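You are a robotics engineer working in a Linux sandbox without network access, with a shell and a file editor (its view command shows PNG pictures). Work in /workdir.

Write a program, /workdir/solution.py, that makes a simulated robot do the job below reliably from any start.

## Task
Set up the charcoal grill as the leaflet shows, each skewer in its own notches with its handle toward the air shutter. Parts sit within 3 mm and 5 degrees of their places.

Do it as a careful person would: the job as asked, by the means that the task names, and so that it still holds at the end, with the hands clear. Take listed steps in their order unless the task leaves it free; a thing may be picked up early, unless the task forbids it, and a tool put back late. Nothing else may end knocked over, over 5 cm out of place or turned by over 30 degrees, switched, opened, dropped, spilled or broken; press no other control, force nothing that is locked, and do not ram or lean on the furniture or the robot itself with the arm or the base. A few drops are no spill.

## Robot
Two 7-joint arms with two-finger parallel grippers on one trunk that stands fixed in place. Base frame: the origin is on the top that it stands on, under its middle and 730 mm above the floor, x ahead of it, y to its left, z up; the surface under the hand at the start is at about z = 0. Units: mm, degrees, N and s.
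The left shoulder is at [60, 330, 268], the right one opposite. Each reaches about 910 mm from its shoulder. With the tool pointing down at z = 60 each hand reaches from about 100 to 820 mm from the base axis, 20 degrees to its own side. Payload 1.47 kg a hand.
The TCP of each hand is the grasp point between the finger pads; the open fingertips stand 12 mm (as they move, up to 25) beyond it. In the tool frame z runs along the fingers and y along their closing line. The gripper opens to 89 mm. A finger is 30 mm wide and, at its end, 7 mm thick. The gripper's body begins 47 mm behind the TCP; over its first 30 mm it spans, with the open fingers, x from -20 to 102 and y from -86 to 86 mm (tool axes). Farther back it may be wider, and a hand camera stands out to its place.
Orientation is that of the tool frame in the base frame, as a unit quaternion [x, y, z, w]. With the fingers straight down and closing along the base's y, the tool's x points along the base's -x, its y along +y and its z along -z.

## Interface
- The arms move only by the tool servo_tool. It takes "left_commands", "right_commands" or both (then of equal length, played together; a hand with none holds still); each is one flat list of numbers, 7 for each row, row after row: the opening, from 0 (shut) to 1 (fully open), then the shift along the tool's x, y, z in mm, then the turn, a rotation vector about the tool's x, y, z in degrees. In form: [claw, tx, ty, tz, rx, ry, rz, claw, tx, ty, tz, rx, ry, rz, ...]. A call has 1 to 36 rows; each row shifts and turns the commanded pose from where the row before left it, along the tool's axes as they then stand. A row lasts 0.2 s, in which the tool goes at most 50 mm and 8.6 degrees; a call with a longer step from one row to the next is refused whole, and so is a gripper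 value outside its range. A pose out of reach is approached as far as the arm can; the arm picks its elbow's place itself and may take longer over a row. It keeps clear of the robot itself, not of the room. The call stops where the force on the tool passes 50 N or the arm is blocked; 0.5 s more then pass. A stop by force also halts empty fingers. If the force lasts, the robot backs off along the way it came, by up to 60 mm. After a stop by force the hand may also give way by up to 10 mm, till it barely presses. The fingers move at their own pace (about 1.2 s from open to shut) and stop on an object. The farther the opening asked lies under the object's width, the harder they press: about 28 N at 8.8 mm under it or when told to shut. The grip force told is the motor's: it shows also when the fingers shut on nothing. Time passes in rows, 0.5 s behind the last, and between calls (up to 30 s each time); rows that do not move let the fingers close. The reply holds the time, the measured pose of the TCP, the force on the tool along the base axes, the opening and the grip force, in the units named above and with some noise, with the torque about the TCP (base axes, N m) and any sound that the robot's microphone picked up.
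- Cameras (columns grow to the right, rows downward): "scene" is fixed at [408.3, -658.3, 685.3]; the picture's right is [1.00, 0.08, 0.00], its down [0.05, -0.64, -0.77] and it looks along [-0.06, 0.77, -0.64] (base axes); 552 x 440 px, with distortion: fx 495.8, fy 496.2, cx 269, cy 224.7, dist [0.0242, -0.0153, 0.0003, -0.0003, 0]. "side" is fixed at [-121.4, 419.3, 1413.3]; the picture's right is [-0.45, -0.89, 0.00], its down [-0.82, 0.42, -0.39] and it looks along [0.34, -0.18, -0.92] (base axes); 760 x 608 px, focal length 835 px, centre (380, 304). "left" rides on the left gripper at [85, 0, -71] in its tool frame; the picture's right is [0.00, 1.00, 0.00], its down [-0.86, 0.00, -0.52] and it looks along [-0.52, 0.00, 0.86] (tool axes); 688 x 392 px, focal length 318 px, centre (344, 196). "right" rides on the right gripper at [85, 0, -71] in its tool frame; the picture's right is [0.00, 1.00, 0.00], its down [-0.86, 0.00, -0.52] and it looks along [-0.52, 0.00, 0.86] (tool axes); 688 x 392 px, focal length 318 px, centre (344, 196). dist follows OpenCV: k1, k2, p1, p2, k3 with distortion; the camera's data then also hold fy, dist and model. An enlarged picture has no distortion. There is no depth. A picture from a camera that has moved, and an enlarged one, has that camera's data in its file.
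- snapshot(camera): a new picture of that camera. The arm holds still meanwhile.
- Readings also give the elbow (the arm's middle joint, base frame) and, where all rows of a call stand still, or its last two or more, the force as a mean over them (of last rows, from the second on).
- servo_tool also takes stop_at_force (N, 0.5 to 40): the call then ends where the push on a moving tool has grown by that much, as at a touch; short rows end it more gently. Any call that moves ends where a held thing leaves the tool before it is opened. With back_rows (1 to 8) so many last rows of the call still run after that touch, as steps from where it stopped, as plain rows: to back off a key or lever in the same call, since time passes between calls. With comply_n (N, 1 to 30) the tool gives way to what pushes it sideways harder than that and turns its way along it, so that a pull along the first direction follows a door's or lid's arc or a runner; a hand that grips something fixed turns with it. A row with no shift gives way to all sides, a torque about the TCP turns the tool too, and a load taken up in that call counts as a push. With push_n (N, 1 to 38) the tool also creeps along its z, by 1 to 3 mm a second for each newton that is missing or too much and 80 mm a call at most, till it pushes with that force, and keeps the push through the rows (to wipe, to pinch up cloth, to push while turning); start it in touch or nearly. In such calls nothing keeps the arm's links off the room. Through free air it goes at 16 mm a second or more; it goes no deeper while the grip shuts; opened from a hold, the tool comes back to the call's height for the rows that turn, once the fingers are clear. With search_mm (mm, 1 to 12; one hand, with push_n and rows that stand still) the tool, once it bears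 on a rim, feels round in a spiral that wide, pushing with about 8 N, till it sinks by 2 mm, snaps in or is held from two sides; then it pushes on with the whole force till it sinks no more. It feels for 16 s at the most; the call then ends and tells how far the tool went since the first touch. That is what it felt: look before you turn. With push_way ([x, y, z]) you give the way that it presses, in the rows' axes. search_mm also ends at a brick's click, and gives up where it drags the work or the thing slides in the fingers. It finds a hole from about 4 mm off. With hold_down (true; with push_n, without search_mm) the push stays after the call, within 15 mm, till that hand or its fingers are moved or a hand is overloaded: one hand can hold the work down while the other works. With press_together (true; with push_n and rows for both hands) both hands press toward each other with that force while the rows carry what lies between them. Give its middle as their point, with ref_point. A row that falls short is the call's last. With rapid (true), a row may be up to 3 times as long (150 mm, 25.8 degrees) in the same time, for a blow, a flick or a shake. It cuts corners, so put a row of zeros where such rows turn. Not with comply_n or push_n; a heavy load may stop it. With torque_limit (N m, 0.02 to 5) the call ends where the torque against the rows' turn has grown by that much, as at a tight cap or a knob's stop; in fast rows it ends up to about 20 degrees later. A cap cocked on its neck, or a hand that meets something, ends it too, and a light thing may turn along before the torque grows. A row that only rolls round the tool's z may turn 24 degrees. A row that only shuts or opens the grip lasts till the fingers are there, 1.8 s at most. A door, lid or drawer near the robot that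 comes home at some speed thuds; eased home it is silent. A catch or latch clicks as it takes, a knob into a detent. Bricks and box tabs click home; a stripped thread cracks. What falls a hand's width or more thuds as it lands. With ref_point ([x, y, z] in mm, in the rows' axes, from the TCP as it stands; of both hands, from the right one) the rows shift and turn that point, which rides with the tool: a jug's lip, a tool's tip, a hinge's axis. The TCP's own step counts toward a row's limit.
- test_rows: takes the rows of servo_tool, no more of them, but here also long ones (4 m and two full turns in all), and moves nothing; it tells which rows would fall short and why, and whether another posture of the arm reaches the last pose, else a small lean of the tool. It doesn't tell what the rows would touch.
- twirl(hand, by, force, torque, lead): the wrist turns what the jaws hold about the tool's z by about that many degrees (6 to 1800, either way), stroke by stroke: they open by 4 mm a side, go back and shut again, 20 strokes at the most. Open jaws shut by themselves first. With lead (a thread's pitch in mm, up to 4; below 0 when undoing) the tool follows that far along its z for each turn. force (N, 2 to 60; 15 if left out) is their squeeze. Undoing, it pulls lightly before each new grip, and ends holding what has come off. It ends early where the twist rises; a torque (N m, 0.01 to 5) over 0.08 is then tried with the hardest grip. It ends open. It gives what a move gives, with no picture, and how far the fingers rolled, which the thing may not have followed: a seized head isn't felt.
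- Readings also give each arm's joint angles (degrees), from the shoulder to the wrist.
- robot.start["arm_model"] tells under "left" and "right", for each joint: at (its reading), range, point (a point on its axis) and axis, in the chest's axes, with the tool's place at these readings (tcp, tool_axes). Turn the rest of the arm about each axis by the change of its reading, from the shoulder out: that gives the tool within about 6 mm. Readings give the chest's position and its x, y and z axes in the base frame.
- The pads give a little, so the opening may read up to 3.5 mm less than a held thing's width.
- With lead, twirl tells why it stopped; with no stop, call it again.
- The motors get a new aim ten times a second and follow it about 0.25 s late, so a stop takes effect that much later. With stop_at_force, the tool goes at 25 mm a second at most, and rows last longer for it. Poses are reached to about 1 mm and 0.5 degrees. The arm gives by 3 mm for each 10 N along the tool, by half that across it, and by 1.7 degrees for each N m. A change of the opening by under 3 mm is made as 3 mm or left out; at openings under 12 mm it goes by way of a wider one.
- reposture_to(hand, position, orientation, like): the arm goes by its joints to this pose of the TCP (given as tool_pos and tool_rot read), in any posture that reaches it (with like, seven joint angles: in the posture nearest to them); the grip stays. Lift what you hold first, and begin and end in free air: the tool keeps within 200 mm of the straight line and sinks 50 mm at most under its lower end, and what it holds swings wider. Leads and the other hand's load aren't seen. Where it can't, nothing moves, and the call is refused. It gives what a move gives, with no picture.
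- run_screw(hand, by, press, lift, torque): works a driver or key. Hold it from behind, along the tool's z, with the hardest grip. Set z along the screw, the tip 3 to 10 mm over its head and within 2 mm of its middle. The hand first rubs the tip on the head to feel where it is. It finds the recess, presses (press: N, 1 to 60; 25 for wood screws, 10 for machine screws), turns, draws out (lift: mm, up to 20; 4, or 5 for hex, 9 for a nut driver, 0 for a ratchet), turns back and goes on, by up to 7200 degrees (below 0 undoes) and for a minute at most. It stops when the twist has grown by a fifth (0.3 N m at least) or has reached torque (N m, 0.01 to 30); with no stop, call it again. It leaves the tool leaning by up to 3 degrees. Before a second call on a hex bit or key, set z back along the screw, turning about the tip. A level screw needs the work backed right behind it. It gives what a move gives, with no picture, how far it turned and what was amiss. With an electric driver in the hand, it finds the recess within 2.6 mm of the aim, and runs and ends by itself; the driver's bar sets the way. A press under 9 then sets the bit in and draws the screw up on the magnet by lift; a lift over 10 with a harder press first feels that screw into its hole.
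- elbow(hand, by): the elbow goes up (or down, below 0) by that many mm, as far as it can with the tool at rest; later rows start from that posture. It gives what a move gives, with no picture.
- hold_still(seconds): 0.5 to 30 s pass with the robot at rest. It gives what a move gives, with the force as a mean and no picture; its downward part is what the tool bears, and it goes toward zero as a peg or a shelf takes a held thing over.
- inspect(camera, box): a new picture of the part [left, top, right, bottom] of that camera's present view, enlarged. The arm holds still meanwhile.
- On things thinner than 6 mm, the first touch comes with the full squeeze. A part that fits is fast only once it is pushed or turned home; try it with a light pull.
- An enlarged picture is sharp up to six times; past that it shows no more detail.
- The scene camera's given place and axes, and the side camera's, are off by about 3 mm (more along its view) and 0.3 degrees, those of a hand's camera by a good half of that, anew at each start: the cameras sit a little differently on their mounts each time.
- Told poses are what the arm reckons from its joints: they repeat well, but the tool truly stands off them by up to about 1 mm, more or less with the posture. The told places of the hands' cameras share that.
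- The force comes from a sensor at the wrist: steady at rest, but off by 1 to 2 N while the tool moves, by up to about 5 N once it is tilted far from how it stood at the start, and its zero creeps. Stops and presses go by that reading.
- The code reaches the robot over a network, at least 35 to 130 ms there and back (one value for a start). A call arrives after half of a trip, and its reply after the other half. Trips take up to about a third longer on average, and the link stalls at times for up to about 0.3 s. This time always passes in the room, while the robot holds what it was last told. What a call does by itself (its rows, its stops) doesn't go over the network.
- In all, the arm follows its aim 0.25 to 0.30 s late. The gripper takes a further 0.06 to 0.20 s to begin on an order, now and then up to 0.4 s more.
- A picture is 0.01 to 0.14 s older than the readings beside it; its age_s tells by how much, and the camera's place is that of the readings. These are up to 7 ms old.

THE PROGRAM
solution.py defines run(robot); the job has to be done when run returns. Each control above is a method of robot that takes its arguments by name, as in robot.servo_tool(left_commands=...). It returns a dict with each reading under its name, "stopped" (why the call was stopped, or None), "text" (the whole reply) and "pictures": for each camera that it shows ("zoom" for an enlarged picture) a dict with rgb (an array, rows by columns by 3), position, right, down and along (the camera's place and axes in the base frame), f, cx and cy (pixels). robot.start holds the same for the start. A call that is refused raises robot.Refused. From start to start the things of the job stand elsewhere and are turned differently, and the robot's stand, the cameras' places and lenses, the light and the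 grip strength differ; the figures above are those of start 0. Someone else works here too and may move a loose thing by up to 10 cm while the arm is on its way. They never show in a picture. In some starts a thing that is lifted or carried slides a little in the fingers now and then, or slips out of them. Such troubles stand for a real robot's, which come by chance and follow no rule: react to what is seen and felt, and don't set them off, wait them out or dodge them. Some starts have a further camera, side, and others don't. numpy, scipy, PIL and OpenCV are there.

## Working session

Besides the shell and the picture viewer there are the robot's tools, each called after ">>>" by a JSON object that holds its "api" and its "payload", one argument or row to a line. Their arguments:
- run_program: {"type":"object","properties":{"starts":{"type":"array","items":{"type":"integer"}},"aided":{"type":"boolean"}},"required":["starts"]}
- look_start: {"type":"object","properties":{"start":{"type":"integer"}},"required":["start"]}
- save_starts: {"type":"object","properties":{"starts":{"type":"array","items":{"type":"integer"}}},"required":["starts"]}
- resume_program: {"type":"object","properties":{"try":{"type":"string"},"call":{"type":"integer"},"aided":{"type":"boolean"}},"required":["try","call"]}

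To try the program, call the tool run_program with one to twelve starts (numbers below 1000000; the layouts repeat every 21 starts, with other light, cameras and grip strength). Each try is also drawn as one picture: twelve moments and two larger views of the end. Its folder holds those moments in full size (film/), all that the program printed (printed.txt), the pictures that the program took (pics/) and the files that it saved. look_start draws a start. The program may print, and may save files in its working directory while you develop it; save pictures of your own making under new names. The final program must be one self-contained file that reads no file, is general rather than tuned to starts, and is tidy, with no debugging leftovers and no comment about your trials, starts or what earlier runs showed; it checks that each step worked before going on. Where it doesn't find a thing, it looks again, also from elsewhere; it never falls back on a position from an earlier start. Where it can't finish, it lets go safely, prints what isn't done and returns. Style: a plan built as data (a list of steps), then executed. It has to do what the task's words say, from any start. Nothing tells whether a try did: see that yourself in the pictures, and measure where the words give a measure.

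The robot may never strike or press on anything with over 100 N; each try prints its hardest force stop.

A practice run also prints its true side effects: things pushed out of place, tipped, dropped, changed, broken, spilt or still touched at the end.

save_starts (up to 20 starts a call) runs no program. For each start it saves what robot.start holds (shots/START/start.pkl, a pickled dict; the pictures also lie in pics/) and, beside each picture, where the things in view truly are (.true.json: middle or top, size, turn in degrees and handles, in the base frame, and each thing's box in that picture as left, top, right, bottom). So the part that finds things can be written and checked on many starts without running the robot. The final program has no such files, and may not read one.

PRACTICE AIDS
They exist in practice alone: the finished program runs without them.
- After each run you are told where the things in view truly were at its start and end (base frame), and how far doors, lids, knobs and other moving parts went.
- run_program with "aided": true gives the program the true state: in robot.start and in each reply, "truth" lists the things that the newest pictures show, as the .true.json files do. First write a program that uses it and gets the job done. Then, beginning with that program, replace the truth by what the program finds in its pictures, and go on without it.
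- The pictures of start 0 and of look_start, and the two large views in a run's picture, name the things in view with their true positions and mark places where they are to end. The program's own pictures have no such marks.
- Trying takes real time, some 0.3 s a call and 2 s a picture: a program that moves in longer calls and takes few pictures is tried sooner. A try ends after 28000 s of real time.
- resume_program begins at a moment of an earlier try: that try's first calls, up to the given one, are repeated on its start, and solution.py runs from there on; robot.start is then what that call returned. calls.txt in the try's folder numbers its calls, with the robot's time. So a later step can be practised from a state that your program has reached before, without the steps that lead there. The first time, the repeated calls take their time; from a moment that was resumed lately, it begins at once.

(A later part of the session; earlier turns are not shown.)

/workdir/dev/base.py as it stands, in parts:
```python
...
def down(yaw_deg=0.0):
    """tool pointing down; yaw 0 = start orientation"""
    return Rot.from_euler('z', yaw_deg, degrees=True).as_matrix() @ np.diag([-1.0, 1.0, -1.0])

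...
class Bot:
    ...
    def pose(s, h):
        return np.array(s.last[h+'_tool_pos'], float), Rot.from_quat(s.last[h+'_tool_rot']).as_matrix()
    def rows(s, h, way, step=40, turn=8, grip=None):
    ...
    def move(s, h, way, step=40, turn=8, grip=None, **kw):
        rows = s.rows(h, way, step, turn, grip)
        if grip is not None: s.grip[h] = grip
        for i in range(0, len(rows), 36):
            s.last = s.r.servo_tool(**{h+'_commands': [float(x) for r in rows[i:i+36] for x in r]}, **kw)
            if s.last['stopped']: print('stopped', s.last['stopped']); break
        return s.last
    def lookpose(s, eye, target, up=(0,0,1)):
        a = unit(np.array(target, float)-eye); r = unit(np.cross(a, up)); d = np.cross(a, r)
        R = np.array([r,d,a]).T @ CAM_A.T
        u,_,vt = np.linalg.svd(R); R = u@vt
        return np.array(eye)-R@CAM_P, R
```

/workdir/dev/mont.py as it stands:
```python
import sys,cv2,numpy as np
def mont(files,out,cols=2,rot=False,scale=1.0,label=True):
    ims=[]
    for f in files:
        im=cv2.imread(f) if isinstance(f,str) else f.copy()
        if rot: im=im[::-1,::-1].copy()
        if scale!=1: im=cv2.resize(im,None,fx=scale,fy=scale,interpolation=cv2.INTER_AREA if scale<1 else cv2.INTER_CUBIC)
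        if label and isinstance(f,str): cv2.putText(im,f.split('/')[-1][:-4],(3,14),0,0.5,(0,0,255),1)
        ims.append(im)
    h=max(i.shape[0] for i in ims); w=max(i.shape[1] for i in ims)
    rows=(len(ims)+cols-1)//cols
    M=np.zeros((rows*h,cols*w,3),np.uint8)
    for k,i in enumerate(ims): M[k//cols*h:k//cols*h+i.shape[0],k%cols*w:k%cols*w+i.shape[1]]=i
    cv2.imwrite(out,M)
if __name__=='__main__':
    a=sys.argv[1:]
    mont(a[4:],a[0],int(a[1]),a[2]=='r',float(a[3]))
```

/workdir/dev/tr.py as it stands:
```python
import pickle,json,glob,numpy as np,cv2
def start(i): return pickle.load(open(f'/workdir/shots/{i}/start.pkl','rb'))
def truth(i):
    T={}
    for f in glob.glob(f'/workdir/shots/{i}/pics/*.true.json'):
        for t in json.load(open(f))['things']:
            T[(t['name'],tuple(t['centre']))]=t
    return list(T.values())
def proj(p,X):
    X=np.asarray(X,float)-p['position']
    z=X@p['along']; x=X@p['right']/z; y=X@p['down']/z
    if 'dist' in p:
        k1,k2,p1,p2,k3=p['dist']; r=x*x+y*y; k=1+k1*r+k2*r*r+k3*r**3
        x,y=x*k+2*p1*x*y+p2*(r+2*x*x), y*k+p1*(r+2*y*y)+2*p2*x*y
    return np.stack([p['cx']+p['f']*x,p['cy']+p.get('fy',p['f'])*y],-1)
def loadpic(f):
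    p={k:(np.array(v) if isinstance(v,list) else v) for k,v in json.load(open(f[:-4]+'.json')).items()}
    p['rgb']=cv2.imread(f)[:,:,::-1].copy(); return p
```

>>> {"api": "run_program", "payload": {
  "starts": [0],
  "aided": true
}}

```text
start 0: the program ran to its end; ended at 15 s after 20 calls; force stops 0; side effects: none; picture: runs/004_start0/film.png
truly, at the start (base frame, mm): clay table grill middle [278.0, 135.0, 62.0], turned -97.0 degrees; iron fire grate middle [267.0, 525.0, 16.0], turned 117.0 degrees; air shutter middle [613.0, -119.0, 4.0], turned -63.0 degrees; notched rail middle [402.0, 452.0, 20.0], turned -89.0 degrees; charcoal stick middle [559.0, 72.0, 13.0], turned -92.0 degrees; notched rail middle [450.0, 453.0, 20.0], turned -89.0 degrees; charcoal stick middle [467.0, -201.0, 13.0], turned -40.0 degrees; chicken skewer middle [147.0, -68.0, 16.0], turned -98.0 degrees; pepper skewer middle [224.0, -196.0, 21.0], turned 22.0 degrees; meatball skewer middle [458.0, 62.0, 13.0], turned -35.0 degrees; shutter stand middle [445.0, -85.0, 20.0], turned -90.0 degrees; skewer plate middle [249.0, -155.0, 5.0], turned -99.0 degrees
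truly, at the end (base frame, mm): clay table grill middle [278.0, 135.0, 62.0], turned -97.0 degrees; iron fire grate middle [267.0, 525.0, 16.0], turned 117.0 degrees; air shutter middle [613.0, -119.0, 4.0], turned -63.0 degrees; notched rail middle [402.0, 452.0, 20.0], turned -89.0 degrees; charcoal stick middle [559.0, 72.0, 13.0], turned -92.0 degrees; notched rail middle [450.0, 453.0, 20.0], turned -89.0 degrees; charcoal stick middle [467.0, -201.0, 13.0], turned -40.0 degrees; chicken skewer middle [147.0, -68.0, 16.0], turned -98.0 degrees; pepper skewer middle [224.0, -196.0, 21.0], turned 22.0 degrees; meatball skewer middle [458.0, 62.0, 13.0], turned -35.0 degrees; leaflet middle [623.0, 449.0, 133.0], turned -81.0 degrees; rail holder middle [426.0, 453.0, 9.0], turned -89.0 degrees; skewer plate middle [249.0, -155.0, 5.0], turned -99.0 degrees; shutter stand middle [445.0, -85.0, 20.0], turned -90.0 degrees
left [314. 135. 315.] [314. 135. 315.] [62.5, -10.2, -32.9, 112.0, 10.3, 103.3, -148.9]
left [335. 145. 269.] [336. 144. 270.] [56.6, 9.8, -38.9, 104.9, 20.5, 113.1, -165.4]
left [513. 415. 341.] [514. 415. 341.] [76.4, -38.6, -66.4, 107.6, -32.6, 81.7, -164.5]
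```

```bash
cd /workdir; ls runs/004_start0/pics/*.png; python3 dev/mont.py v/m.png 2 n 1 $(ls runs/004_start0/pics/0*.png | grep -v 000_ | head -8);  python3 dev/mont.py v/m2.png 2 r 1 $(ls runs/004_start0/pics/0*.png | grep -v 000_ | tail -4)
```

```text
runs/004_start0/pics/000_left.png
runs/004_start0/pics/000_right.png
runs/004_start0/pics/000_scene.png
runs/004_start0/pics/000_side.png
runs/004_start0/pics/004_left.png
runs/004_start0/pics/005_zoom.png
runs/004_start0/pics/006_zoom.png
runs/004_start0/pics/008_zoom.png
runs/004_start0/pics/009_zoom.png
runs/004_start0/pics/012_left.png
runs/004_start0/pics/013_zoom.png
runs/004_start0/pics/014_zoom.png
runs/004_start0/pics/019_left.png
runs/004_start0/pics/020_zoom.png
runs/004_start0/pics/021_zoom.png
runs/004_start0/pics/022_zoom.png
```

View /workdir/v/m.png

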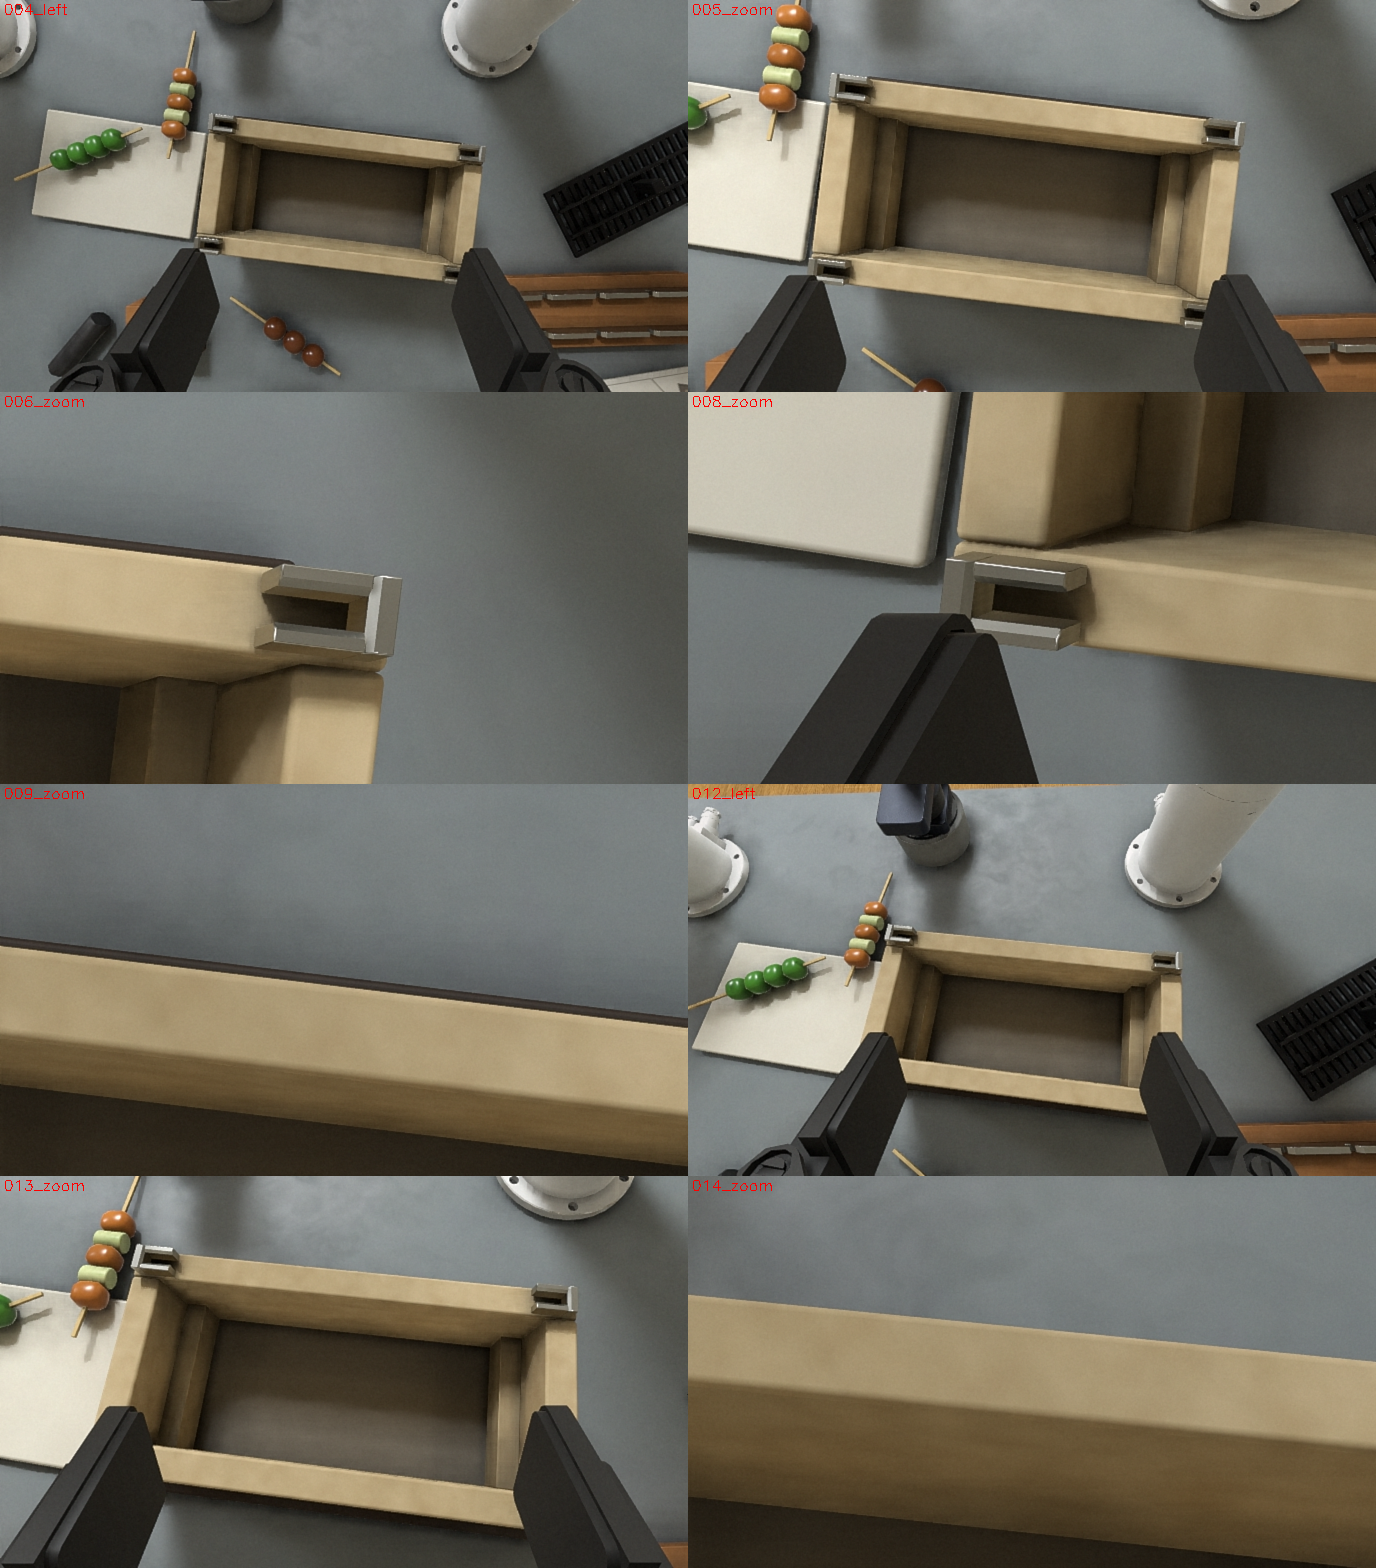

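View /workdir/v/m2.png

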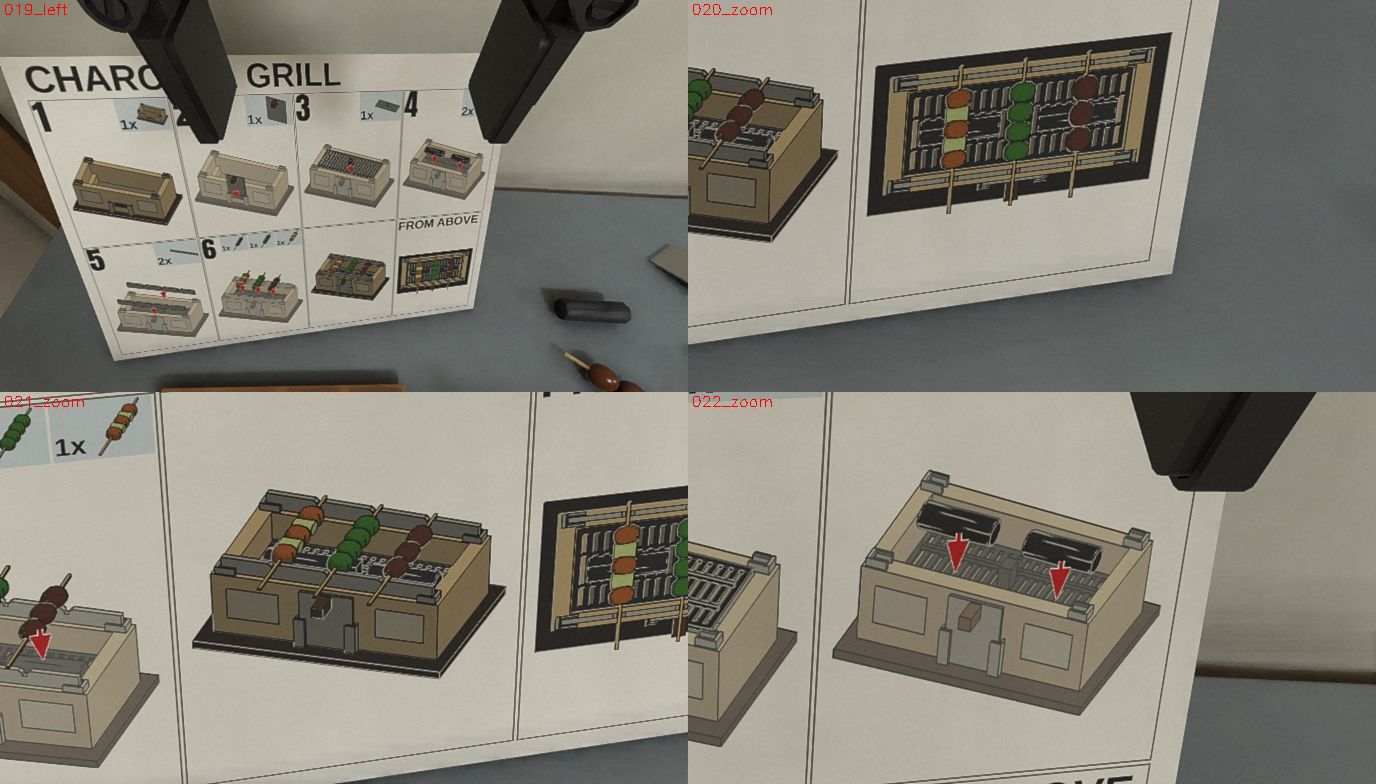

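```bash
cd /workdir; cat >> dev/base.py <<'EOF'

def looker(b, robot):
    def look(h, eye, tgt, up, zooms=(), snap=True, rep=False):
        p, R = b.lookpose(np.array(eye,float), tgt, up)
        if rep:
            r = b.last = robot.reposture_to(hand=h, position=[float(x) for x in p], orientation=[float(x) for x in Rot.from_matrix(R).as_quat()])
        r = b.move(h, [(p,R)])
        b.last = r = robot.hold_still(seconds=1)
        print(h, np.round(p), np.round(b.pose(h)[0]), r[h+'_joint angles'])
        shot(h, zooms)
    def shot(h, zooms=()):
        pic = robot.snapshot(camera=h)['pictures'][h]
        for X, k in zooms:
            X = np.array(X)-pic['position']; u = 344+pic['f']*(X@pic['right'])/(X@pic['along']); v = 196+pic['f']*(X@pic['down'])/(X@pic['along'])
            w, hh = 344/k, 196/k
            u = np.clip(u, w, 688-w); v = np.clip(v, hh, 392-hh)
            robot.inspect(camera=h, box=[int(u-w), int(v-hh), int(u+w), int(v+hh)])
    return look, shot
EOF
cat dev/base.py > solution.py; cat >> solution.py <<'EOF'

def run(robot):
    b = Bot(robot); look, shot = looker(b, robot)
    T = {}
    for t in robot.start['truth']: T[t['name']] = t
    g = T['clay table grill']; G = Rot.from_euler('z', g['yaw'], degrees=True).as_matrix(); c = np.array(g['centre'])*[1,1,0]
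    W = lambda *x: c+G@np.array(x,float)
    # gripper of the left hand seen by the right one
    b.move('left', [([380,150,380], down(90))])
    look('right', [380,-230,470], [380,150,470], (0,0,-1), [])
    b.move('left', [([380,150,380], down(180))]); shot('right', [([380,150,440],1.5)])
    for g_ in (0.75,0.4,0.0):
        b.move('left', [([380,150,380], down(180))], grip=g_); robot.hold_still(seconds=1.5); shot('right', [([380,150,440],1.5)]); shot('left')
    b.move('left', [([380,150,380], down(90))]); shot('right', [([380,150,440],1.5)])
    b.move('left', [([380,150,380], down(0))], grip=1.0); shot('right', [([380,150,440],1.5)])
    b.move('left', [([300,450,400], down(90))])
    b.move('right', [([380,-200,380], down(-90))])
    # grill front
    look('right', W(0,-330,260), W(0,-70,60), (0,0,-1), [(W(0,-70,60),2), (W(0,-70,40),5)])
    look('right', W(0,-130,330), W(0,-70,60), (0,-1,0), [(W(0,-70,60),2), (W(0,-70,50),6)])
    look('right', W(0,-75,330), W(0,-70,60), (0,-1,0), [(W(0,-70,50),6)])
    look('right', W(200,-250,260), W(0,-70,60), (0,0,-1), [(W(0,-70,60),2), (W(0,-70,40),5)])
EOF
```

```text
(no output)
```

>>> {"api": "run_program", "payload": {
  "starts": [9],
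  "aided": true
}}

```text
start 9: the program ran to its end; ended at 55 s after 49 calls; force stops 0; side effects: none; picture: runs/005_start9/film.png
truly, at the start (base frame, mm): clay table grill middle [281.0, 180.0, 62.0], turned -1.0 degrees; iron fire grate middle [210.0, 492.0, 16.0], turned 92.0 degrees; air shutter middle [145.0, 26.0, 4.0], turned 44.0 degrees; notched rail middle [339.0, 423.0, 20.0], turned -79.0 degrees; charcoal stick middle [430.0, -325.0, 13.0], turned -56.0 degrees; notched rail middle [115.0, 541.0, 12.0], turned -90.0 degrees; charcoal stick middle [460.0, 45.0, 13.0], turned 29.0 degrees; chicken skewer middle [288.0, -273.0, 21.0], turned -139.0 degrees; pepper skewer middle [587.0, -39.0, 13.0], turned 78.0 degrees; meatball skewer middle [208.0, -134.0, 21.0], turned -73.0 degrees; shutter stand middle [395.0, -85.0, 20.0], turned -90.0 degrees; skewer plate middle [241.0, -194.0, 5.0], turned -73.0 degrees; leaflet middle [583.0, 304.0, 133.0], turned -91.0 degrees; rail holder middle [363.0, 428.0, 9.0], turned -79.0 degrees
truly, at the end (base frame, mm): clay table grill middle [281.0, 180.0, 62.0], turned -1.0 degrees; iron fire grate middle [210.0, 492.0, 16.0], turned 92.0 degrees; air shutter middle [145.0, 26.0, 4.0], turned 44.0 degrees; notched rail middle [339.0, 423.0, 20.0], turned -79.0 degrees; charcoal stick middle [430.0, -325.0, 13.0], turned -56.0 degrees; notched rail middle [115.0, 541.0, 12.0], turned -90.0 degrees; charcoal stick middle [460.0, 45.0, 13.0], turned 29.0 degrees; chicken skewer middle [288.0, -273.0, 21.0], turned -139.0 degrees; pepper skewer middle [587.0, -39.0, 13.0], turned 78.0 degrees; meatball skewer middle [208.0, -134.0, 21.0], turned -73.0 degrees; shutter stand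 middle [395.0, -85.0, 20.0], turned -90.0 degrees; skewer plate middle [241.0, -194.0, 5.0], turned -73.0 degrees; leaflet middle [583.0, 304.0, 133.0], turned -91.0 degrees; rail holder middle [363.0, 428.0, 9.0], turned -79.0 degrees
right [ 380. -125.  506.] [ 380. -126.  506.] [158.8, -108.4, -10.9, 116.6, -71.1, 108.8, -175.3]
right [277. -45. 225.] [277. -44. 226.] [136.0, -100.0, -55.8, 146.4, -71.7, 96.2, -165.1]
right [279. 108. 236.] [278.  81. 234.] [175.4, -42.1, -88.8, 102.7, -42.2, 93.1, -175.4]
right [280. 143. 226.] [278.  81. 234.] [175.4, -42.1, -88.8, 102.7, -42.2, 93.1, -175.4]
right [399.  -1. 226.] [312.  57. 231.] [175.4, -88.0, -59.7, 107.4, -74.8, 119.9, -175.3]
```

```bash
cd /workdir; ls runs/005_start9/pics/*.png | tr '\n' ' '; python3 dev/mont.py v/m.png 2 r 1 $(ls runs/005_start9/pics/0*zoom.png | head -8)
```

```text
runs/005_start9/pics/000_left.png runs/005_start9/pics/000_right.png runs/005_start9/pics/000_scene.png runs/005_start9/pics/000_side.png runs/005_start9/pics/005_right.png runs/005_start9/pics/007_right.png runs/005_start9/pics/008_zoom.png runs/005_start9/pics/012_right.png runs/005_start9/pics/013_zoom.png runs/005_start9/pics/014_left.png runs/005_start9/pics/018_right.png runs/005_start9/pics/019_zoom.png runs/005_start9/pics/020_left.png runs/005_start9/pics/023_right.png runs/005_start9/pics/024_zoom.png runs/005_start9/pics/025_left.png runs/005_start9/pics/028_right.png runs/005_start9/pics/029_zoom.png runs/005_start9/pics/031_right.png runs/005_start9/pics/032_zoom.png runs/005_start9/pics/040_right.png runs/005_start9/pics/041_zoom.png runs/005_start9/pics/042_zoom.png runs/005_start9/pics/046_right.png runs/005_start9/pics/047_zoom.png runs/005_start9/pics/048_zoom.png runs/005_start9/pics/051_right.png runs/005_start9/pics/052_zoom.png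 runs/005_start9/pics/056_right.png runs/005_start9/pics/057_zoom.png runs/005_start9/pics/058_zoom.png 
```

View /workdir/v/m.png

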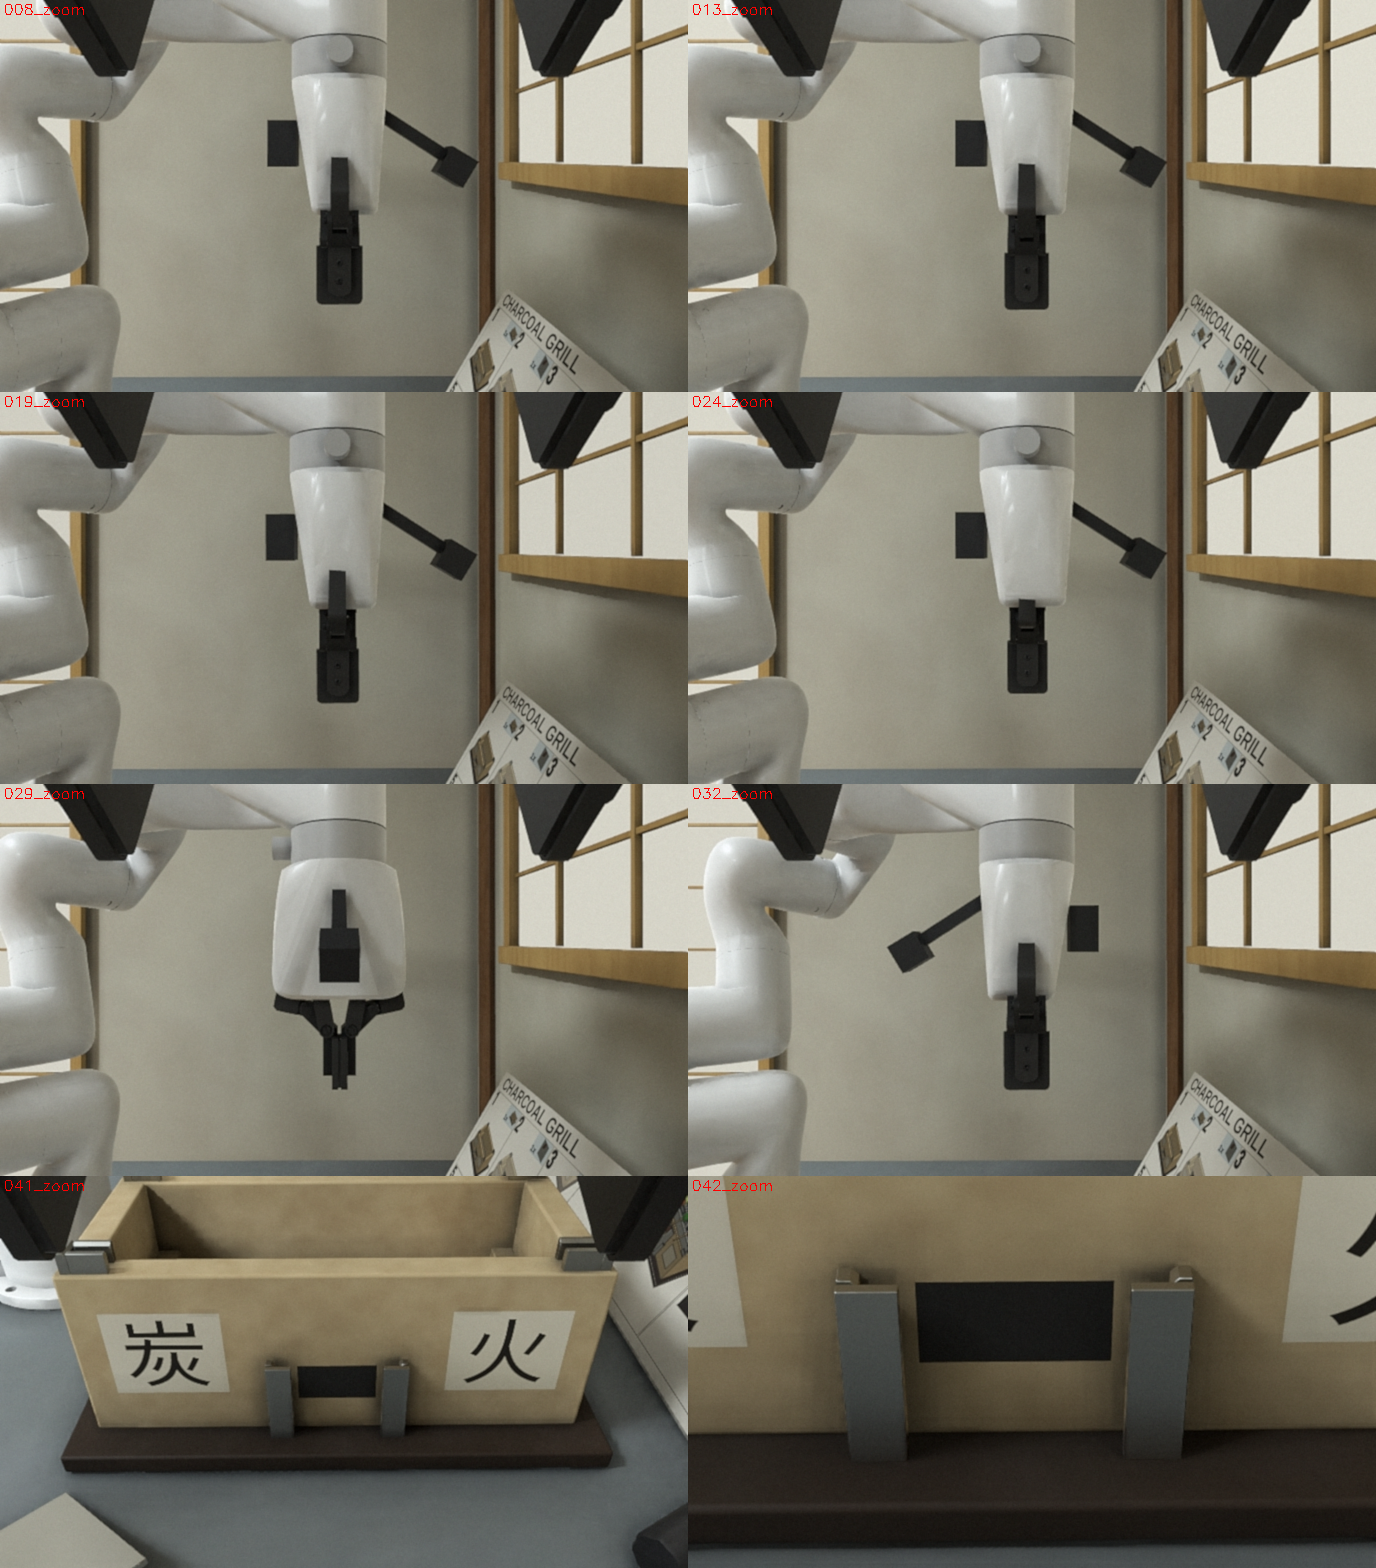

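```bash
cd /workdir; cat >> dev/tr.py <<'EOF'
def ray(p,uv):
    uv=np.asarray(uv,float)
    return ((uv[...,0:1]-p['cx'])/p['f']*p['right']+(uv[...,1:2]-p['cy'])/p.get('fy',p['f'])*p['down']+p['along'])
def ortho(p,o,ex,ey,xr,yr,s=2.0,grid=10):
    """resample the picture onto the plane o+x*ex+y*ey, y up; with grid ticks"""
    xs=np.arange(xr[0],xr[1],1/s); ys=np.arange(yr[1],yr[0],-1/s)
    X=np.array(o,float)+xs[None,:,None]*np.array(ex,float)+ys[:,None,None]*np.array(ey,float)
    uv=proj(p,X).astype(np.float32)-0.5
    im=cv2.remap(p['rgb'],uv[...,0],uv[...,1],cv2.INTER_CUBIC)[:,:,::-1].copy()
    if grid:
        ov=im.copy()
        for x in range(int(np.ceil(xr[0]/grid))*grid,int(xr[1]),grid):
            u=int(round((x-xr[0])*s)); cv2.line(ov,(u,0),(u,im.shape[0]),(0,0,255) if x%(5*grid)==0 else (255,255,0),1)
        for y in range(int(np.ceil(yr[0]/grid))*grid,int(yr[1]),grid):
            v=int(round((yr[1]-y)*s)); cv2.line(ov,(0,v),(im.shape[1],v),(0,0,255) if y%(5*grid)==0 else (255,255,0),1)
        im=cv2.addWeighted(im,0.75,ov,0.25,0)
        for x in range(int(np.ceil(xr[0]/grid/5))*grid*5,int(xr[1]),grid*5): cv2.putText(im,str(x),(int((x-xr[0])*s)+2,10),0,0.4,(0,0,255),1)
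        for y in range(int(np.ceil(yr[0]/grid/5))*grid*5,int(yr[1]),grid*5): cv2.putText(im,str(y),(0,int((yr[1]-y)*s)-2),0,0.4,(0,0,255),1)
    return im
EOF
python3 -c "
import sys; sys.path.insert(0,'dev')
from tr import *
from mont import mont
d='runs/005_start9/pics/'
ims=[ortho(loadpic(d+f),[380,150,380],[1,0,0],[0,0,1],(-130,130),(-40,260),2.2) for f in ('024_zoom.png','029_zoom.png','005_right.png')]
mont(ims,'v/m.png',3)
"
```

```text
(no output)
```

View /workdir/v/m.png

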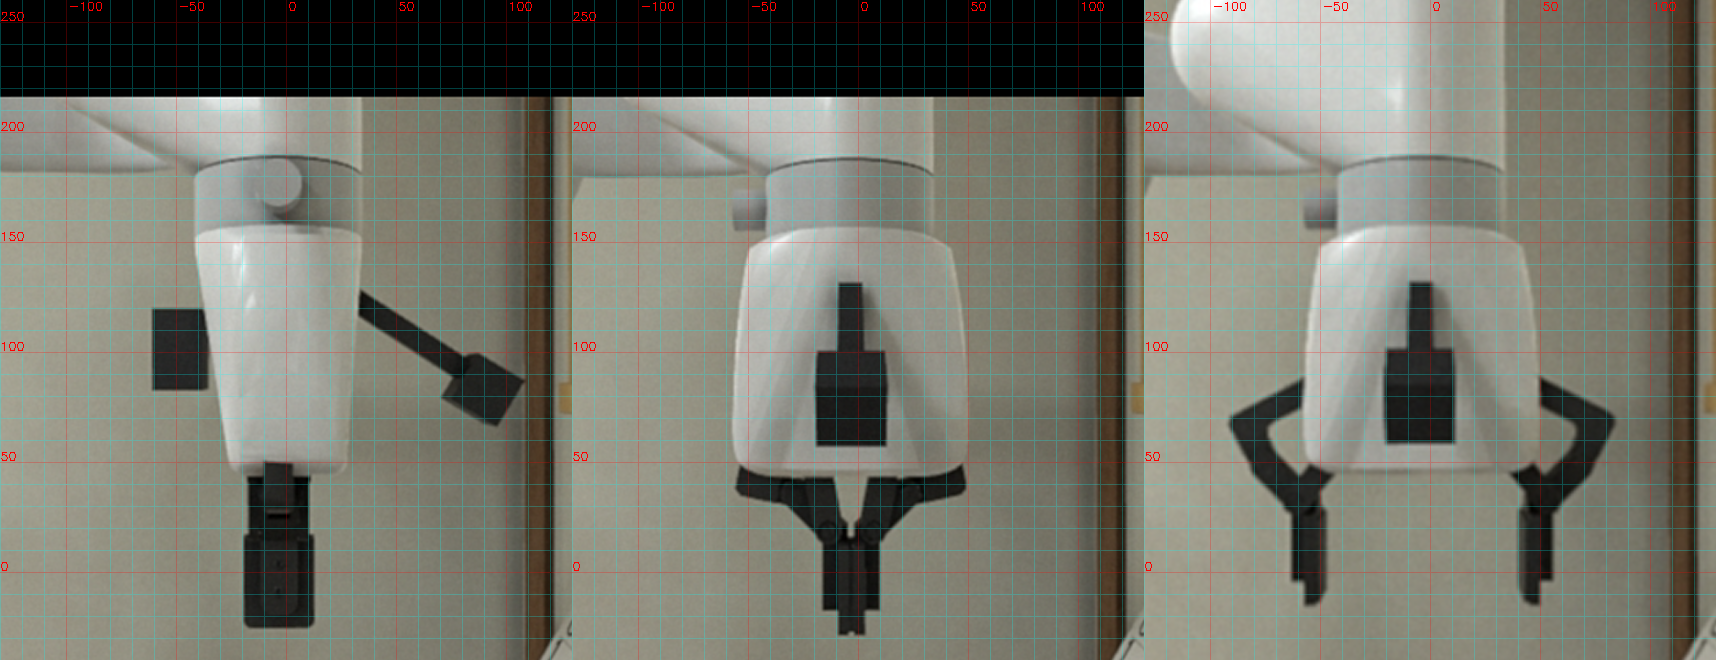

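```bash
cd /workdir; cat > dev/k0.py <<'EOF'
import math
import numpy as np
import cv2
from scipy.spatial.transform import Rotation

def unit(v):
    v = np.asarray(v, float)
    return v / np.linalg.norm(v, axis=-1, keepdims=True)

def pose(at=(0, 0, 0), x=0.0, y=0.0, z=0.0):
    T = np.eye(4)
    T[:3, :3] = Rotation.from_euler('xyz', [x, y, z], degrees=True).as_matrix()
    T[:3, 3] = at
    return T

def frame(at, *axes):
    T = np.eye(4)
    u, _, vt = np.linalg.svd(np.column_stack(axes))
    T[:3, :3], T[:3, 3] = u @ vt, at
    return T
inv = np.linalg.inv
DOWN = pose(y=180)
CAMERA = frame([85, 0, -71], [0, 1, 0], [-.856, 0, -.517], [-.517, 0, .856])

class Arm:
    def __init__(self, model, chest):
        self.at = np.radians(model['at'])
        self.low, self.high = np.radians(model['range']).T
        self.points = np.array(model['point']) + chest
        self.axes = unit(model['axis'])
        self.tool = frame(np.array(model['tcp']) + chest, *model['tool_axes'])
        self.cross = np.array([np.cross(np.eye(3), a) for a in self.axes])
        self.base = self.points[0]
        self.sense = np.sign(self.axes[0, 2])

    def forward(self, q):
        q = np.atleast_2d(q) - self.at
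        R, t = np.tile(np.eye(3), (len(q), 1, 1)), np.zeros((len(q), 3))
        points, axes = [], []
        for i, (p, a, K) in enumerate(zip(self.points, self.axes, self.cross)):
            points.append(R @ p + t); axes.append(R @ a)
            R = R @ (np.eye(3) + np.sin(q[:, i, None, None]) * K + (1 - np.cos(q[:, i, None, None])) * (K @ K))
            t = points[-1] - R @ p
        T = np.tile(np.eye(4), (len(q), 1, 1))
        T[:, :3, :3], T[:, :3, 3] = R, t
        return T @ self.tool, np.stack(points, 1), np.stack(axes, 1)

    def solve(self, goals):
        goals = np.reshape(goals, (-1, 4, 4))
        wrist = goals[:, :3, 3] - 247 * goals[:, :3, 2] - self.base
        q = np.tile(np.radians([0., -20, 0, 50, 0, 70, 0]), (len(goals), 1))
        q[:, 0] = self.sense * np.arctan2(wrist[:, 1], wrist[:, 0])
        T = self.forward(q)[0]
        d = np.swapaxes(T[:, :3, :3], 1, 2) @ goals[:, :3, :3]
        q[:, 6] = self.sense * np.arctan2(d[:, 1, 0] - d[:, 0, 1], d[:, 0, 0] + d[:, 1, 1])
        free = [0, 1, 3, 4, 5, 6]
        for _ in range(25):
            T, P, A = self.forward(q)
            e = np.hstack([goals[:, :3, 3] - T[:, :3, 3], 250 * Rotation.from_matrix(goals[:, :3, :3] @ np.swapaxes(T[:, :3, :3], 1, 2)).as_rotvec()])
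            J = np.concatenate([np.cross(A, T[:, None, :3, 3] - P), 250 * A], 2)[:, free]
            step = np.linalg.solve(J @ np.swapaxes(J, 1, 2) + 200 * np.eye(6), J @ e[..., None])[..., 0]
            q[:, free] += step / np.maximum(1, np.abs(step).max(1, keepdims=True) / 0.4)
            q[:, :6] = np.clip(q[:, :6], self.low[:6], self.high[:6])
        q[:, 6] = (q[:, 6] + np.pi) % (2 * np.pi) - np.pi
        return q, np.linalg.norm(e, axis=1)

def view(eye, target, heading):
    """tool pose whose camera at eye looks at target, with the picture's down toward heading (deg)"""
    a = unit(np.array(target, float) - eye)
    h = np.array([math.cos(math.radians(heading)), math.sin(math.radians(heading)), 0])
    r = unit(np.cross(h, a))
    return frame(eye, r, np.cross(a, r), a) @ inv(CAMERA)

class Bot:
    def __init__(s, robot):
        s.r = robot; s.last = robot.start
        s.arm = {h: Arm(robot.start['arm_model'][h], np.array(robot.start['chest position'])) for h in ('left', 'right')}
        s.grip = {h: 1.0 for h in s.arm}
    def pose(s, h):
        T = np.eye(4); T[:3, 3] = s.last[h+'_tool_pos']; T[:3, :3] = Rotation.from_quat(s.last[h+'_tool_rot']).as_matrix(); return T
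    def q(s, h): return np.radians(s.last[h+'_joint angles'])
    def move(s, h, way, step=40, turn=8, grip=None, **kw):
        T = s.pose(h); rows = []
        if grip is not None: s.grip[h] = grip
        for G in way:
            rv = Rotation.from_matrix(T[:3, :3].T @ G[:3, :3]).as_rotvec(); d = G[:3, 3] - T[:3, 3]
            n = max(1, math.ceil(np.linalg.norm(d)/step), math.ceil(np.degrees(np.linalg.norm(rv))/turn))
            R = T[:3, :3]
            for i in range(n):
                rows.append([s.grip[h], *(R.T@d/n), *np.degrees(rv/n)]); R = R@Rotation.from_rotvec(rv/n).as_matrix()
            T = G
        for i in range(0, len(rows), 36):
            s.last = s.r.servo_tool(**{h+'_commands': [float(x) for r in rows[i:i+36] for x in r]}, **kw)
            if s.last['stopped']: print('stopped', s.last['stopped']); break
        return s.last
    def rep(s, h, T):
        q, e = s.arm[h].solve(T)
        t0 = s.last['clock']
        try:
            s.last = s.r.reposture_to(hand=h, position=T[:3, 3].tolist(), orientation=Rotation.from_matrix(T[:3, :3]).as_quat().tolist(), like=np.degrees(q[0]).tolist())
        except s.r.Refused as ex:
            print('refused', ex, np.degrees(q[0]).round(), e); return False
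        print('rep', h, 'want', np.degrees(q[0]).round(), e.round(1), 'got', s.last[h+'_joint angles'], 'err', (s.pose(h)-T)[:3, 3].round(1), 'dt', round(s.last['clock']-t0, 1))
        return True
    def travel(s, h, G):
        A = s.arm[h]; T = s.pose(h)
        q, e = A.solve([T, G]); n = int(np.degrees(np.abs(q[1]-q[0]).max())/7)+2
        way = list(A.forward(np.linspace(q[0], q[1], n)[1:-1])[0]) if n > 2 else []
        t0 = s.last['clock']
        s.move(h, way+[G], step=48, turn=8.5)
        print('travel', h, 'want', np.degrees(q[1]).round(), e.round(1), 'got', s.last[h+'_joint angles'], 'err', (s.pose(h)-G)[:3, 3].round(1), 'dt', round(s.last['clock']-t0, 1))
    def shot(s, h, zooms=(), snap=True):
        if snap:
            s.last = s.r.snapshot(camera=h) | {k: v for k, v in s.last.items() if k != 'pictures'}
        C = inv(s.pose(h)@CAMERA)
        for X, k in zooms:
            X = C@[*X, 1]; u = 344+317.7*X[0]/X[2]; v = 196+317.7*X[1]/X[2]
            w, hh = 344/k, 196/k
            u = np.clip(u, w, 688-w); v = np.clip(v, hh, 392-hh)
            s.r.inspect(camera=h, box=[int(u-w), int(v-hh), int(u+w), int(v+hh)])
    def still(s, t=1.0):
        s.last = s.r.hold_still(seconds=t)
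EOF
python3 - <<'EOF'
import sys; sys.path.insert(0,'/workdir/dev')
from k0 import *
import tr,time
s=tr.start(0)
np.set_printoptions(precision=1,suppress=True,linewidth=200)
for h in ('left','right'):
    A=Arm(s['arm_model'][h],np.array(s['chest position']))
    print(A.forward(np.radians(s[h+'_joint angles']))[0][0])
    G=[pose([365,141,348])@DOWN,pose([194,258,150],z=90)@DOWN,pose([82,538,35],z=180)@DOWN,pose([640,-200,30],z=180)@DOWN,pose([500,-200,30],z=90,y=45)@DOWN, view([300,250,550],[300,250,0],180), view([300,250,550],[300,250,0],0)]
    t=time.time();q,e=A.solve(G);print(time.time()-t)
    print(np.degrees(q),e)
    t=time.time();q,e=A.solve(G*100);print(time.time()-t)
EOF
```

```text
[[ -1.   -0.    0.  365.7]
 [ -0.    1.   -0.  141.2]
 [ -0.   -0.   -1.  349.3]
 [  0.    0.    0.    1. ]]
0.00791311264038086
[[  31.8  -23.1    0.   119.8   -0.    83.2 -148.2]
 [  28.3  -77.5    0.   178.     0.    79.5  -61.7]
 [ -83.9  -28.2    0.   181.     0.    27.2  -83.9]
 [  42.4   80.6    0.    21.2   -0.    73.9   42.4]
 [  45.5   45.7    0.    93.4   80.8   30.1 -114.1]
 [  46.   -67.2    0.   135.8  -21.8   88.8   42. ]
 [  10.4   -6.4    0.    87.4    6.9  129.4 -166.6]] [ 0.   0.   0.3 52.9  0.   0.   0. ]
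0.0730428695678711
[[  -1.     0.    -0.   362.1]
 [   0.     1.     0.  -148.4]
 [   0.     0.    -1.   374.3]
 [   0.     0.     0.     1. ]]
0.0074808597564697266
[[  57.1   17.9    0.    74.4    0.    87.8 -122.9]
 [  77.2   29.6    0.    89.7    0.    60.7  167.2]
 [  88.5   87.8    0.     7.4    0.    78.    88.5]
 [  12.6   38.2    0.    97.1    0.    44.7   12.6]
 [  32.9   34.7    0.   108.8  -39.1   70.2  147.9]
 [  83.    30.5    0.    46.2  -31.2   97.8   77.2]
 [  53.4   36.7    0.    40.5   26.5  113.7 -117.6]] [  0.    0.  120.9   0.    0.    0.   90.1]
0.06852412223815918
```

```bash
cd /workdir; cat dev/k0.py > solution.py; cat >> solution.py <<'EOF'

def run(robot):
    np.set_printoptions(precision=1,suppress=True,linewidth=200)
    b = Bot(robot)
    T = {}
    for t in robot.start['truth']: T.setdefault(t['name'], t)
    def F(n):
        g = T[n]; M = pose(np.array(g['centre'])*[1,1,0], z=g['yaw']); return lambda *x: (M@[*x,1])[:3]
    W = F('clay table grill')
    b.move('left', [pose([366,137,380])@DOWN]); b.move('right', [pose([437,-150,380])@DOWN])
    b.travel('left', pose([200,600,400],z=240)@DOWN)
    def look(h, eye, tgt, heading, zooms, rep=False):
        G = view(np.array(eye,float), tgt, heading)
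        (b.rep if rep else b.travel)(h, G); b.still(); b.shot(h, zooms)
    look('right', W(0,0,420), W(0,0,100), 270, [(W(0,0,115),1.6)], rep=True)
    look('right', W(0,-130,330), W(0,-70,60), 270, [(W(0,-70,60),2), (W(0,-70,50),6)])
    look('right', W(0,-70,330), W(0,-70,60), 270, [(W(0,-70,50),6)])
    look('right', W(0,-330,260), W(0,-70,60), 270, [(W(0,-70,60),2), (W(0,-70,40),5)])
    look('right', W(200,-250,260), W(0,-70,60), 300, [(W(0,-70,60),2), (W(0,-70,40),5), (W(120,-60,110),6)])
    look('right', W(120,-60,300), W(120,-60,60), 270, [(W(120,-60,115),6), (W(110,0,50),3)])
    look('right', W(-20,-20,330), W(110,0,60), 180, [(W(120,0,80),2.5)])
    S = F('air shutter')
    look('right', S(0,0,260)+[30,-30,0], S(0,0,10), 270, [(S(0,0,15),2.5)])
    look('right', S(0,0,150)+[60,-200,0], S(0,0,10), 290, [(S(0,0,15),3)])
    look('right', S(0,0,200)+[200,-160,0], S(0,0,10), 320, [(S(0,0,15),3)])
    for n in ('chicken skewer','meatball skewer','pepper skewer','charcoal stick'):
        S = F(n)
        look('right', S(0,0,250), S(0,0,10), 200 if n[0] in 'pc' and n!='chicken skewer' else 240, [(S(0,0,15),2)])
    b.travel('right', pose([200,-600,400],z=120)@DOWN)
    look('left', W(0,60,420), W(0,0,100), 90, [(W(0,0,115),1.6)])
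    look('left', W(100,0,420), W(0,0,100), 180, [(W(0,0,115),1.3)])
    S = F('iron fire grate')
    look('left', S(0,0,300)+[30,0,0], S(0,0,10), 180, [(S(0,0,15),1.7),(S(0,0,15),5)])
    look('left', S(0,0,250)+[200,0,0], S(0,0,10), 0, [(S(0,0,15),1.8),(S(0,0,15),5)], rep=True)
    look('left', [220,430,250], [340,423,20], 180, [([340,423,20],1.4),([340,423,30],6)], rep=True)
    look('left', [340,423,330], [340,423,20], 180, [([340,423,20],1.4),([340,423,30],6)])
    look('left', [340,200,330], [540,150,70], 180, [([530,150,70],4.5),([530,250,70],4.5)])
EOF
```

```text
(no output)
```

>>> {"api": "run_program", "payload": {
  "starts": [9],
  "aided": true
}}

```text
start 9: the program ran to its end; ended at 149 s after 100 calls; force stops 1, the hardest at 72 N; side effects: grill meatball broken; picture: runs/006_start9/film.png
truly, at the start (base frame, mm): clay table grill middle [281.0, 180.0, 62.0], turned -1.0 degrees; iron fire grate middle [210.0, 492.0, 16.0], turned 92.0 degrees; air shutter middle [145.0, 26.0, 4.0], turned 44.0 degrees; notched rail middle [339.0, 423.0, 20.0], turned -79.0 degrees; charcoal stick middle [430.0, -325.0, 13.0], turned -56.0 degrees; notched rail middle [115.0, 541.0, 12.0], turned -90.0 degrees; charcoal stick middle [460.0, 45.0, 13.0], turned 29.0 degrees; chicken skewer middle [288.0, -273.0, 21.0], turned -139.0 degrees; pepper skewer middle [587.0, -39.0, 13.0], turned 78.0 degrees; meatball skewer middle [208.0, -134.0, 21.0], turned -73.0 degrees; shutter stand middle [395.0, -85.0, 20.0], turned -90.0 degrees; skewer plate middle [241.0, -194.0, 5.0], turned -73.0 degrees; leaflet middle [583.0, 304.0, 133.0], turned -91.0 degrees; rail holder middle [363.0, 428.0, 9.0], turned -79.0 degrees
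truly, at the end (base frame, mm): clay table grill middle [311.0, 178.0, 62.0], turned -1.0 degrees; iron fire grate middle [210.0, 492.0, 16.0], turned 92.0 degrees; air shutter middle [145.0, 26.0, 4.0], turned 44.0 degrees; notched rail middle [339.0, 423.0, 20.0], turned -79.0 degrees; charcoal stick middle [430.0, -325.0, 13.0], turned -56.0 degrees; notched rail middle [115.0, 541.0, 12.0], turned -90.0 degrees; charcoal stick middle [460.0, 45.0, 13.0], turned 29.0 degrees; chicken skewer middle [292.0, -290.0, 21.0], turned -137.0 degrees; pepper skewer middle [587.0, -39.0, 13.0], turned 78.0 degrees; meatball skewer middle [205.0, -158.0, 20.0], turned -72.0 degrees; leaflet middle [604.0, 306.0, 133.0], turned -96.0 degrees; rail holder middle [363.0, 428.0, 9.0], turned -79.0 degrees; shutter stand middle [395.0, -85.0, 20.0], turned -90.0 degrees
 got [104.2, 5.8, -60.4, 126.3, 47.6, 37.4, -80.9] err [0.6 0.1 0.8] dt 3.0
travel right want [ 86.  12.   0. 117. -66.  65. 126.] [0. 0.] got [115.0, 13.5, -32.4, 117.8, -58.6, 59.2, 120.2] err [ 1.2 -4.1 -4.2] dt 7.3
travel right want [ 68. -43.   0. 177.  58.  22. -70.] [0. 0.] got [94.1, -54.0, -57.4, 178.4, -42.4, 17.1, -7.5] err [ 0.6 -0.9  0.2] dt 6.4
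stopped stopped in row 8 (right hand): the force on the tool passed its limit at 72 N (the readings are from after the stop); the commanded pose is now the measured one
travel right want [ -1.  29.   0. 159.  70.  85. 168.] [0. 0.] got [106.4, -31.6, -88.2, 170.3, 32.3, 34.3, 97.3] err [-25.9   6.1 -13. ] dt 10.2
travel right want [   9.   32.    0.  124.   49.  100. -160.] [0. 0.] got [112.7, -97.7, -107.4, 128.0, -20.0, 76.4, -95.8] err [-0.6 -0.2 -1. ] dt 7.6
travel right want [-25. -67.   0. 181.  34.  67. -98.] [0.  1.3] got [13.4, -90.6, -60.6, 181.2, -37.0, 68.5, -50.0] err [-0.1 -0.1 -1.3] dt 3.8
travel right want [  40. -116.    0.  181.   10.   83.  -18.] [ 1.7 92.6] got [64.9, -115.5, -17.1, 181.0, -20.4, 83.7, 3.0] err [ -5.7 -17.3  79.1] dt 3.2
travel right want [ 28.  11.   0. 131. -28.   8.  34.] [5.4 0. ] got [55.1, 12.4, -25.6, 131.9, -6.4, 6.4, 17.9] err [ 0.8 -0.8 -1.4] dt 4.6
travel right want [ -1. -35.   0. 173.  41.  16. -58.] [0. 0.] got [22.8, -41.5, -44.2, 173.9, -33.8, 15.3, -8.4] err [-1.3 -0.1 -0.9] dt 3.6
travel right want [-63. -31.   0. 117.   0.  94.  -3.] [0. 0.] got [-5.7, -42.3, -33.4, 116.0, -22.1, 100.4, 23.8] err [-0.3 -0.8  0.1] dt 3.8
travel left want [ -24.  -48.    0.  149.   38.   97. -115.] [0. 0.] got [37.4, -69.3, -38.7, 152.6, 3.8, 77.5, -73.6] err [-0.4 -0.5 -0. ] dt 7.0
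travel left want [ 37. -46.   0. 141.  -9.  74.  39.] [0. 0.] got [15.1, -47.6, 14.5, 140.6, 4.5, 74.0, 25.6] err [0.6 0.1 0.8] dt 5.2
travel left want [-77. -72.   0. 173.  26.  74. -83.] [0. 0.] got [-26.7, -93.6, -44.6, 172.6, -31.5, 77.5, -32.6] err [ 1.3 -1.  -1.7] dt 4.3
rep left want [-16.  40.   0.  90. -17. 119. 167.] [0.] got [-13.9, 39.9, -2.0, 90.5, -16.1, 118.6, 166.0] err [ 0.2 -0.2 -0.6] dt 5.0
refused it found no way there; nothing moved [-141. -116.    0.  181.   63.  144.  -98.] [118.3]
travel left want [-33. -76.   0. 176.  20.  55. -41.] [0. 0.] got [-15.8, -78.9, -18.5, 176.6, -7.5, 52.6, -21.2] err [-0.5 -0.2 -0.6] dt 7.0
travel left want [  34.  -51.    0.  177. -110.   30.  136.] [0. 0.] got [22.5, -52.0, 10.8, 175.6, -111.2, 21.0, 142.2] err [0.1 0.2 0.6] dt 6.9
```

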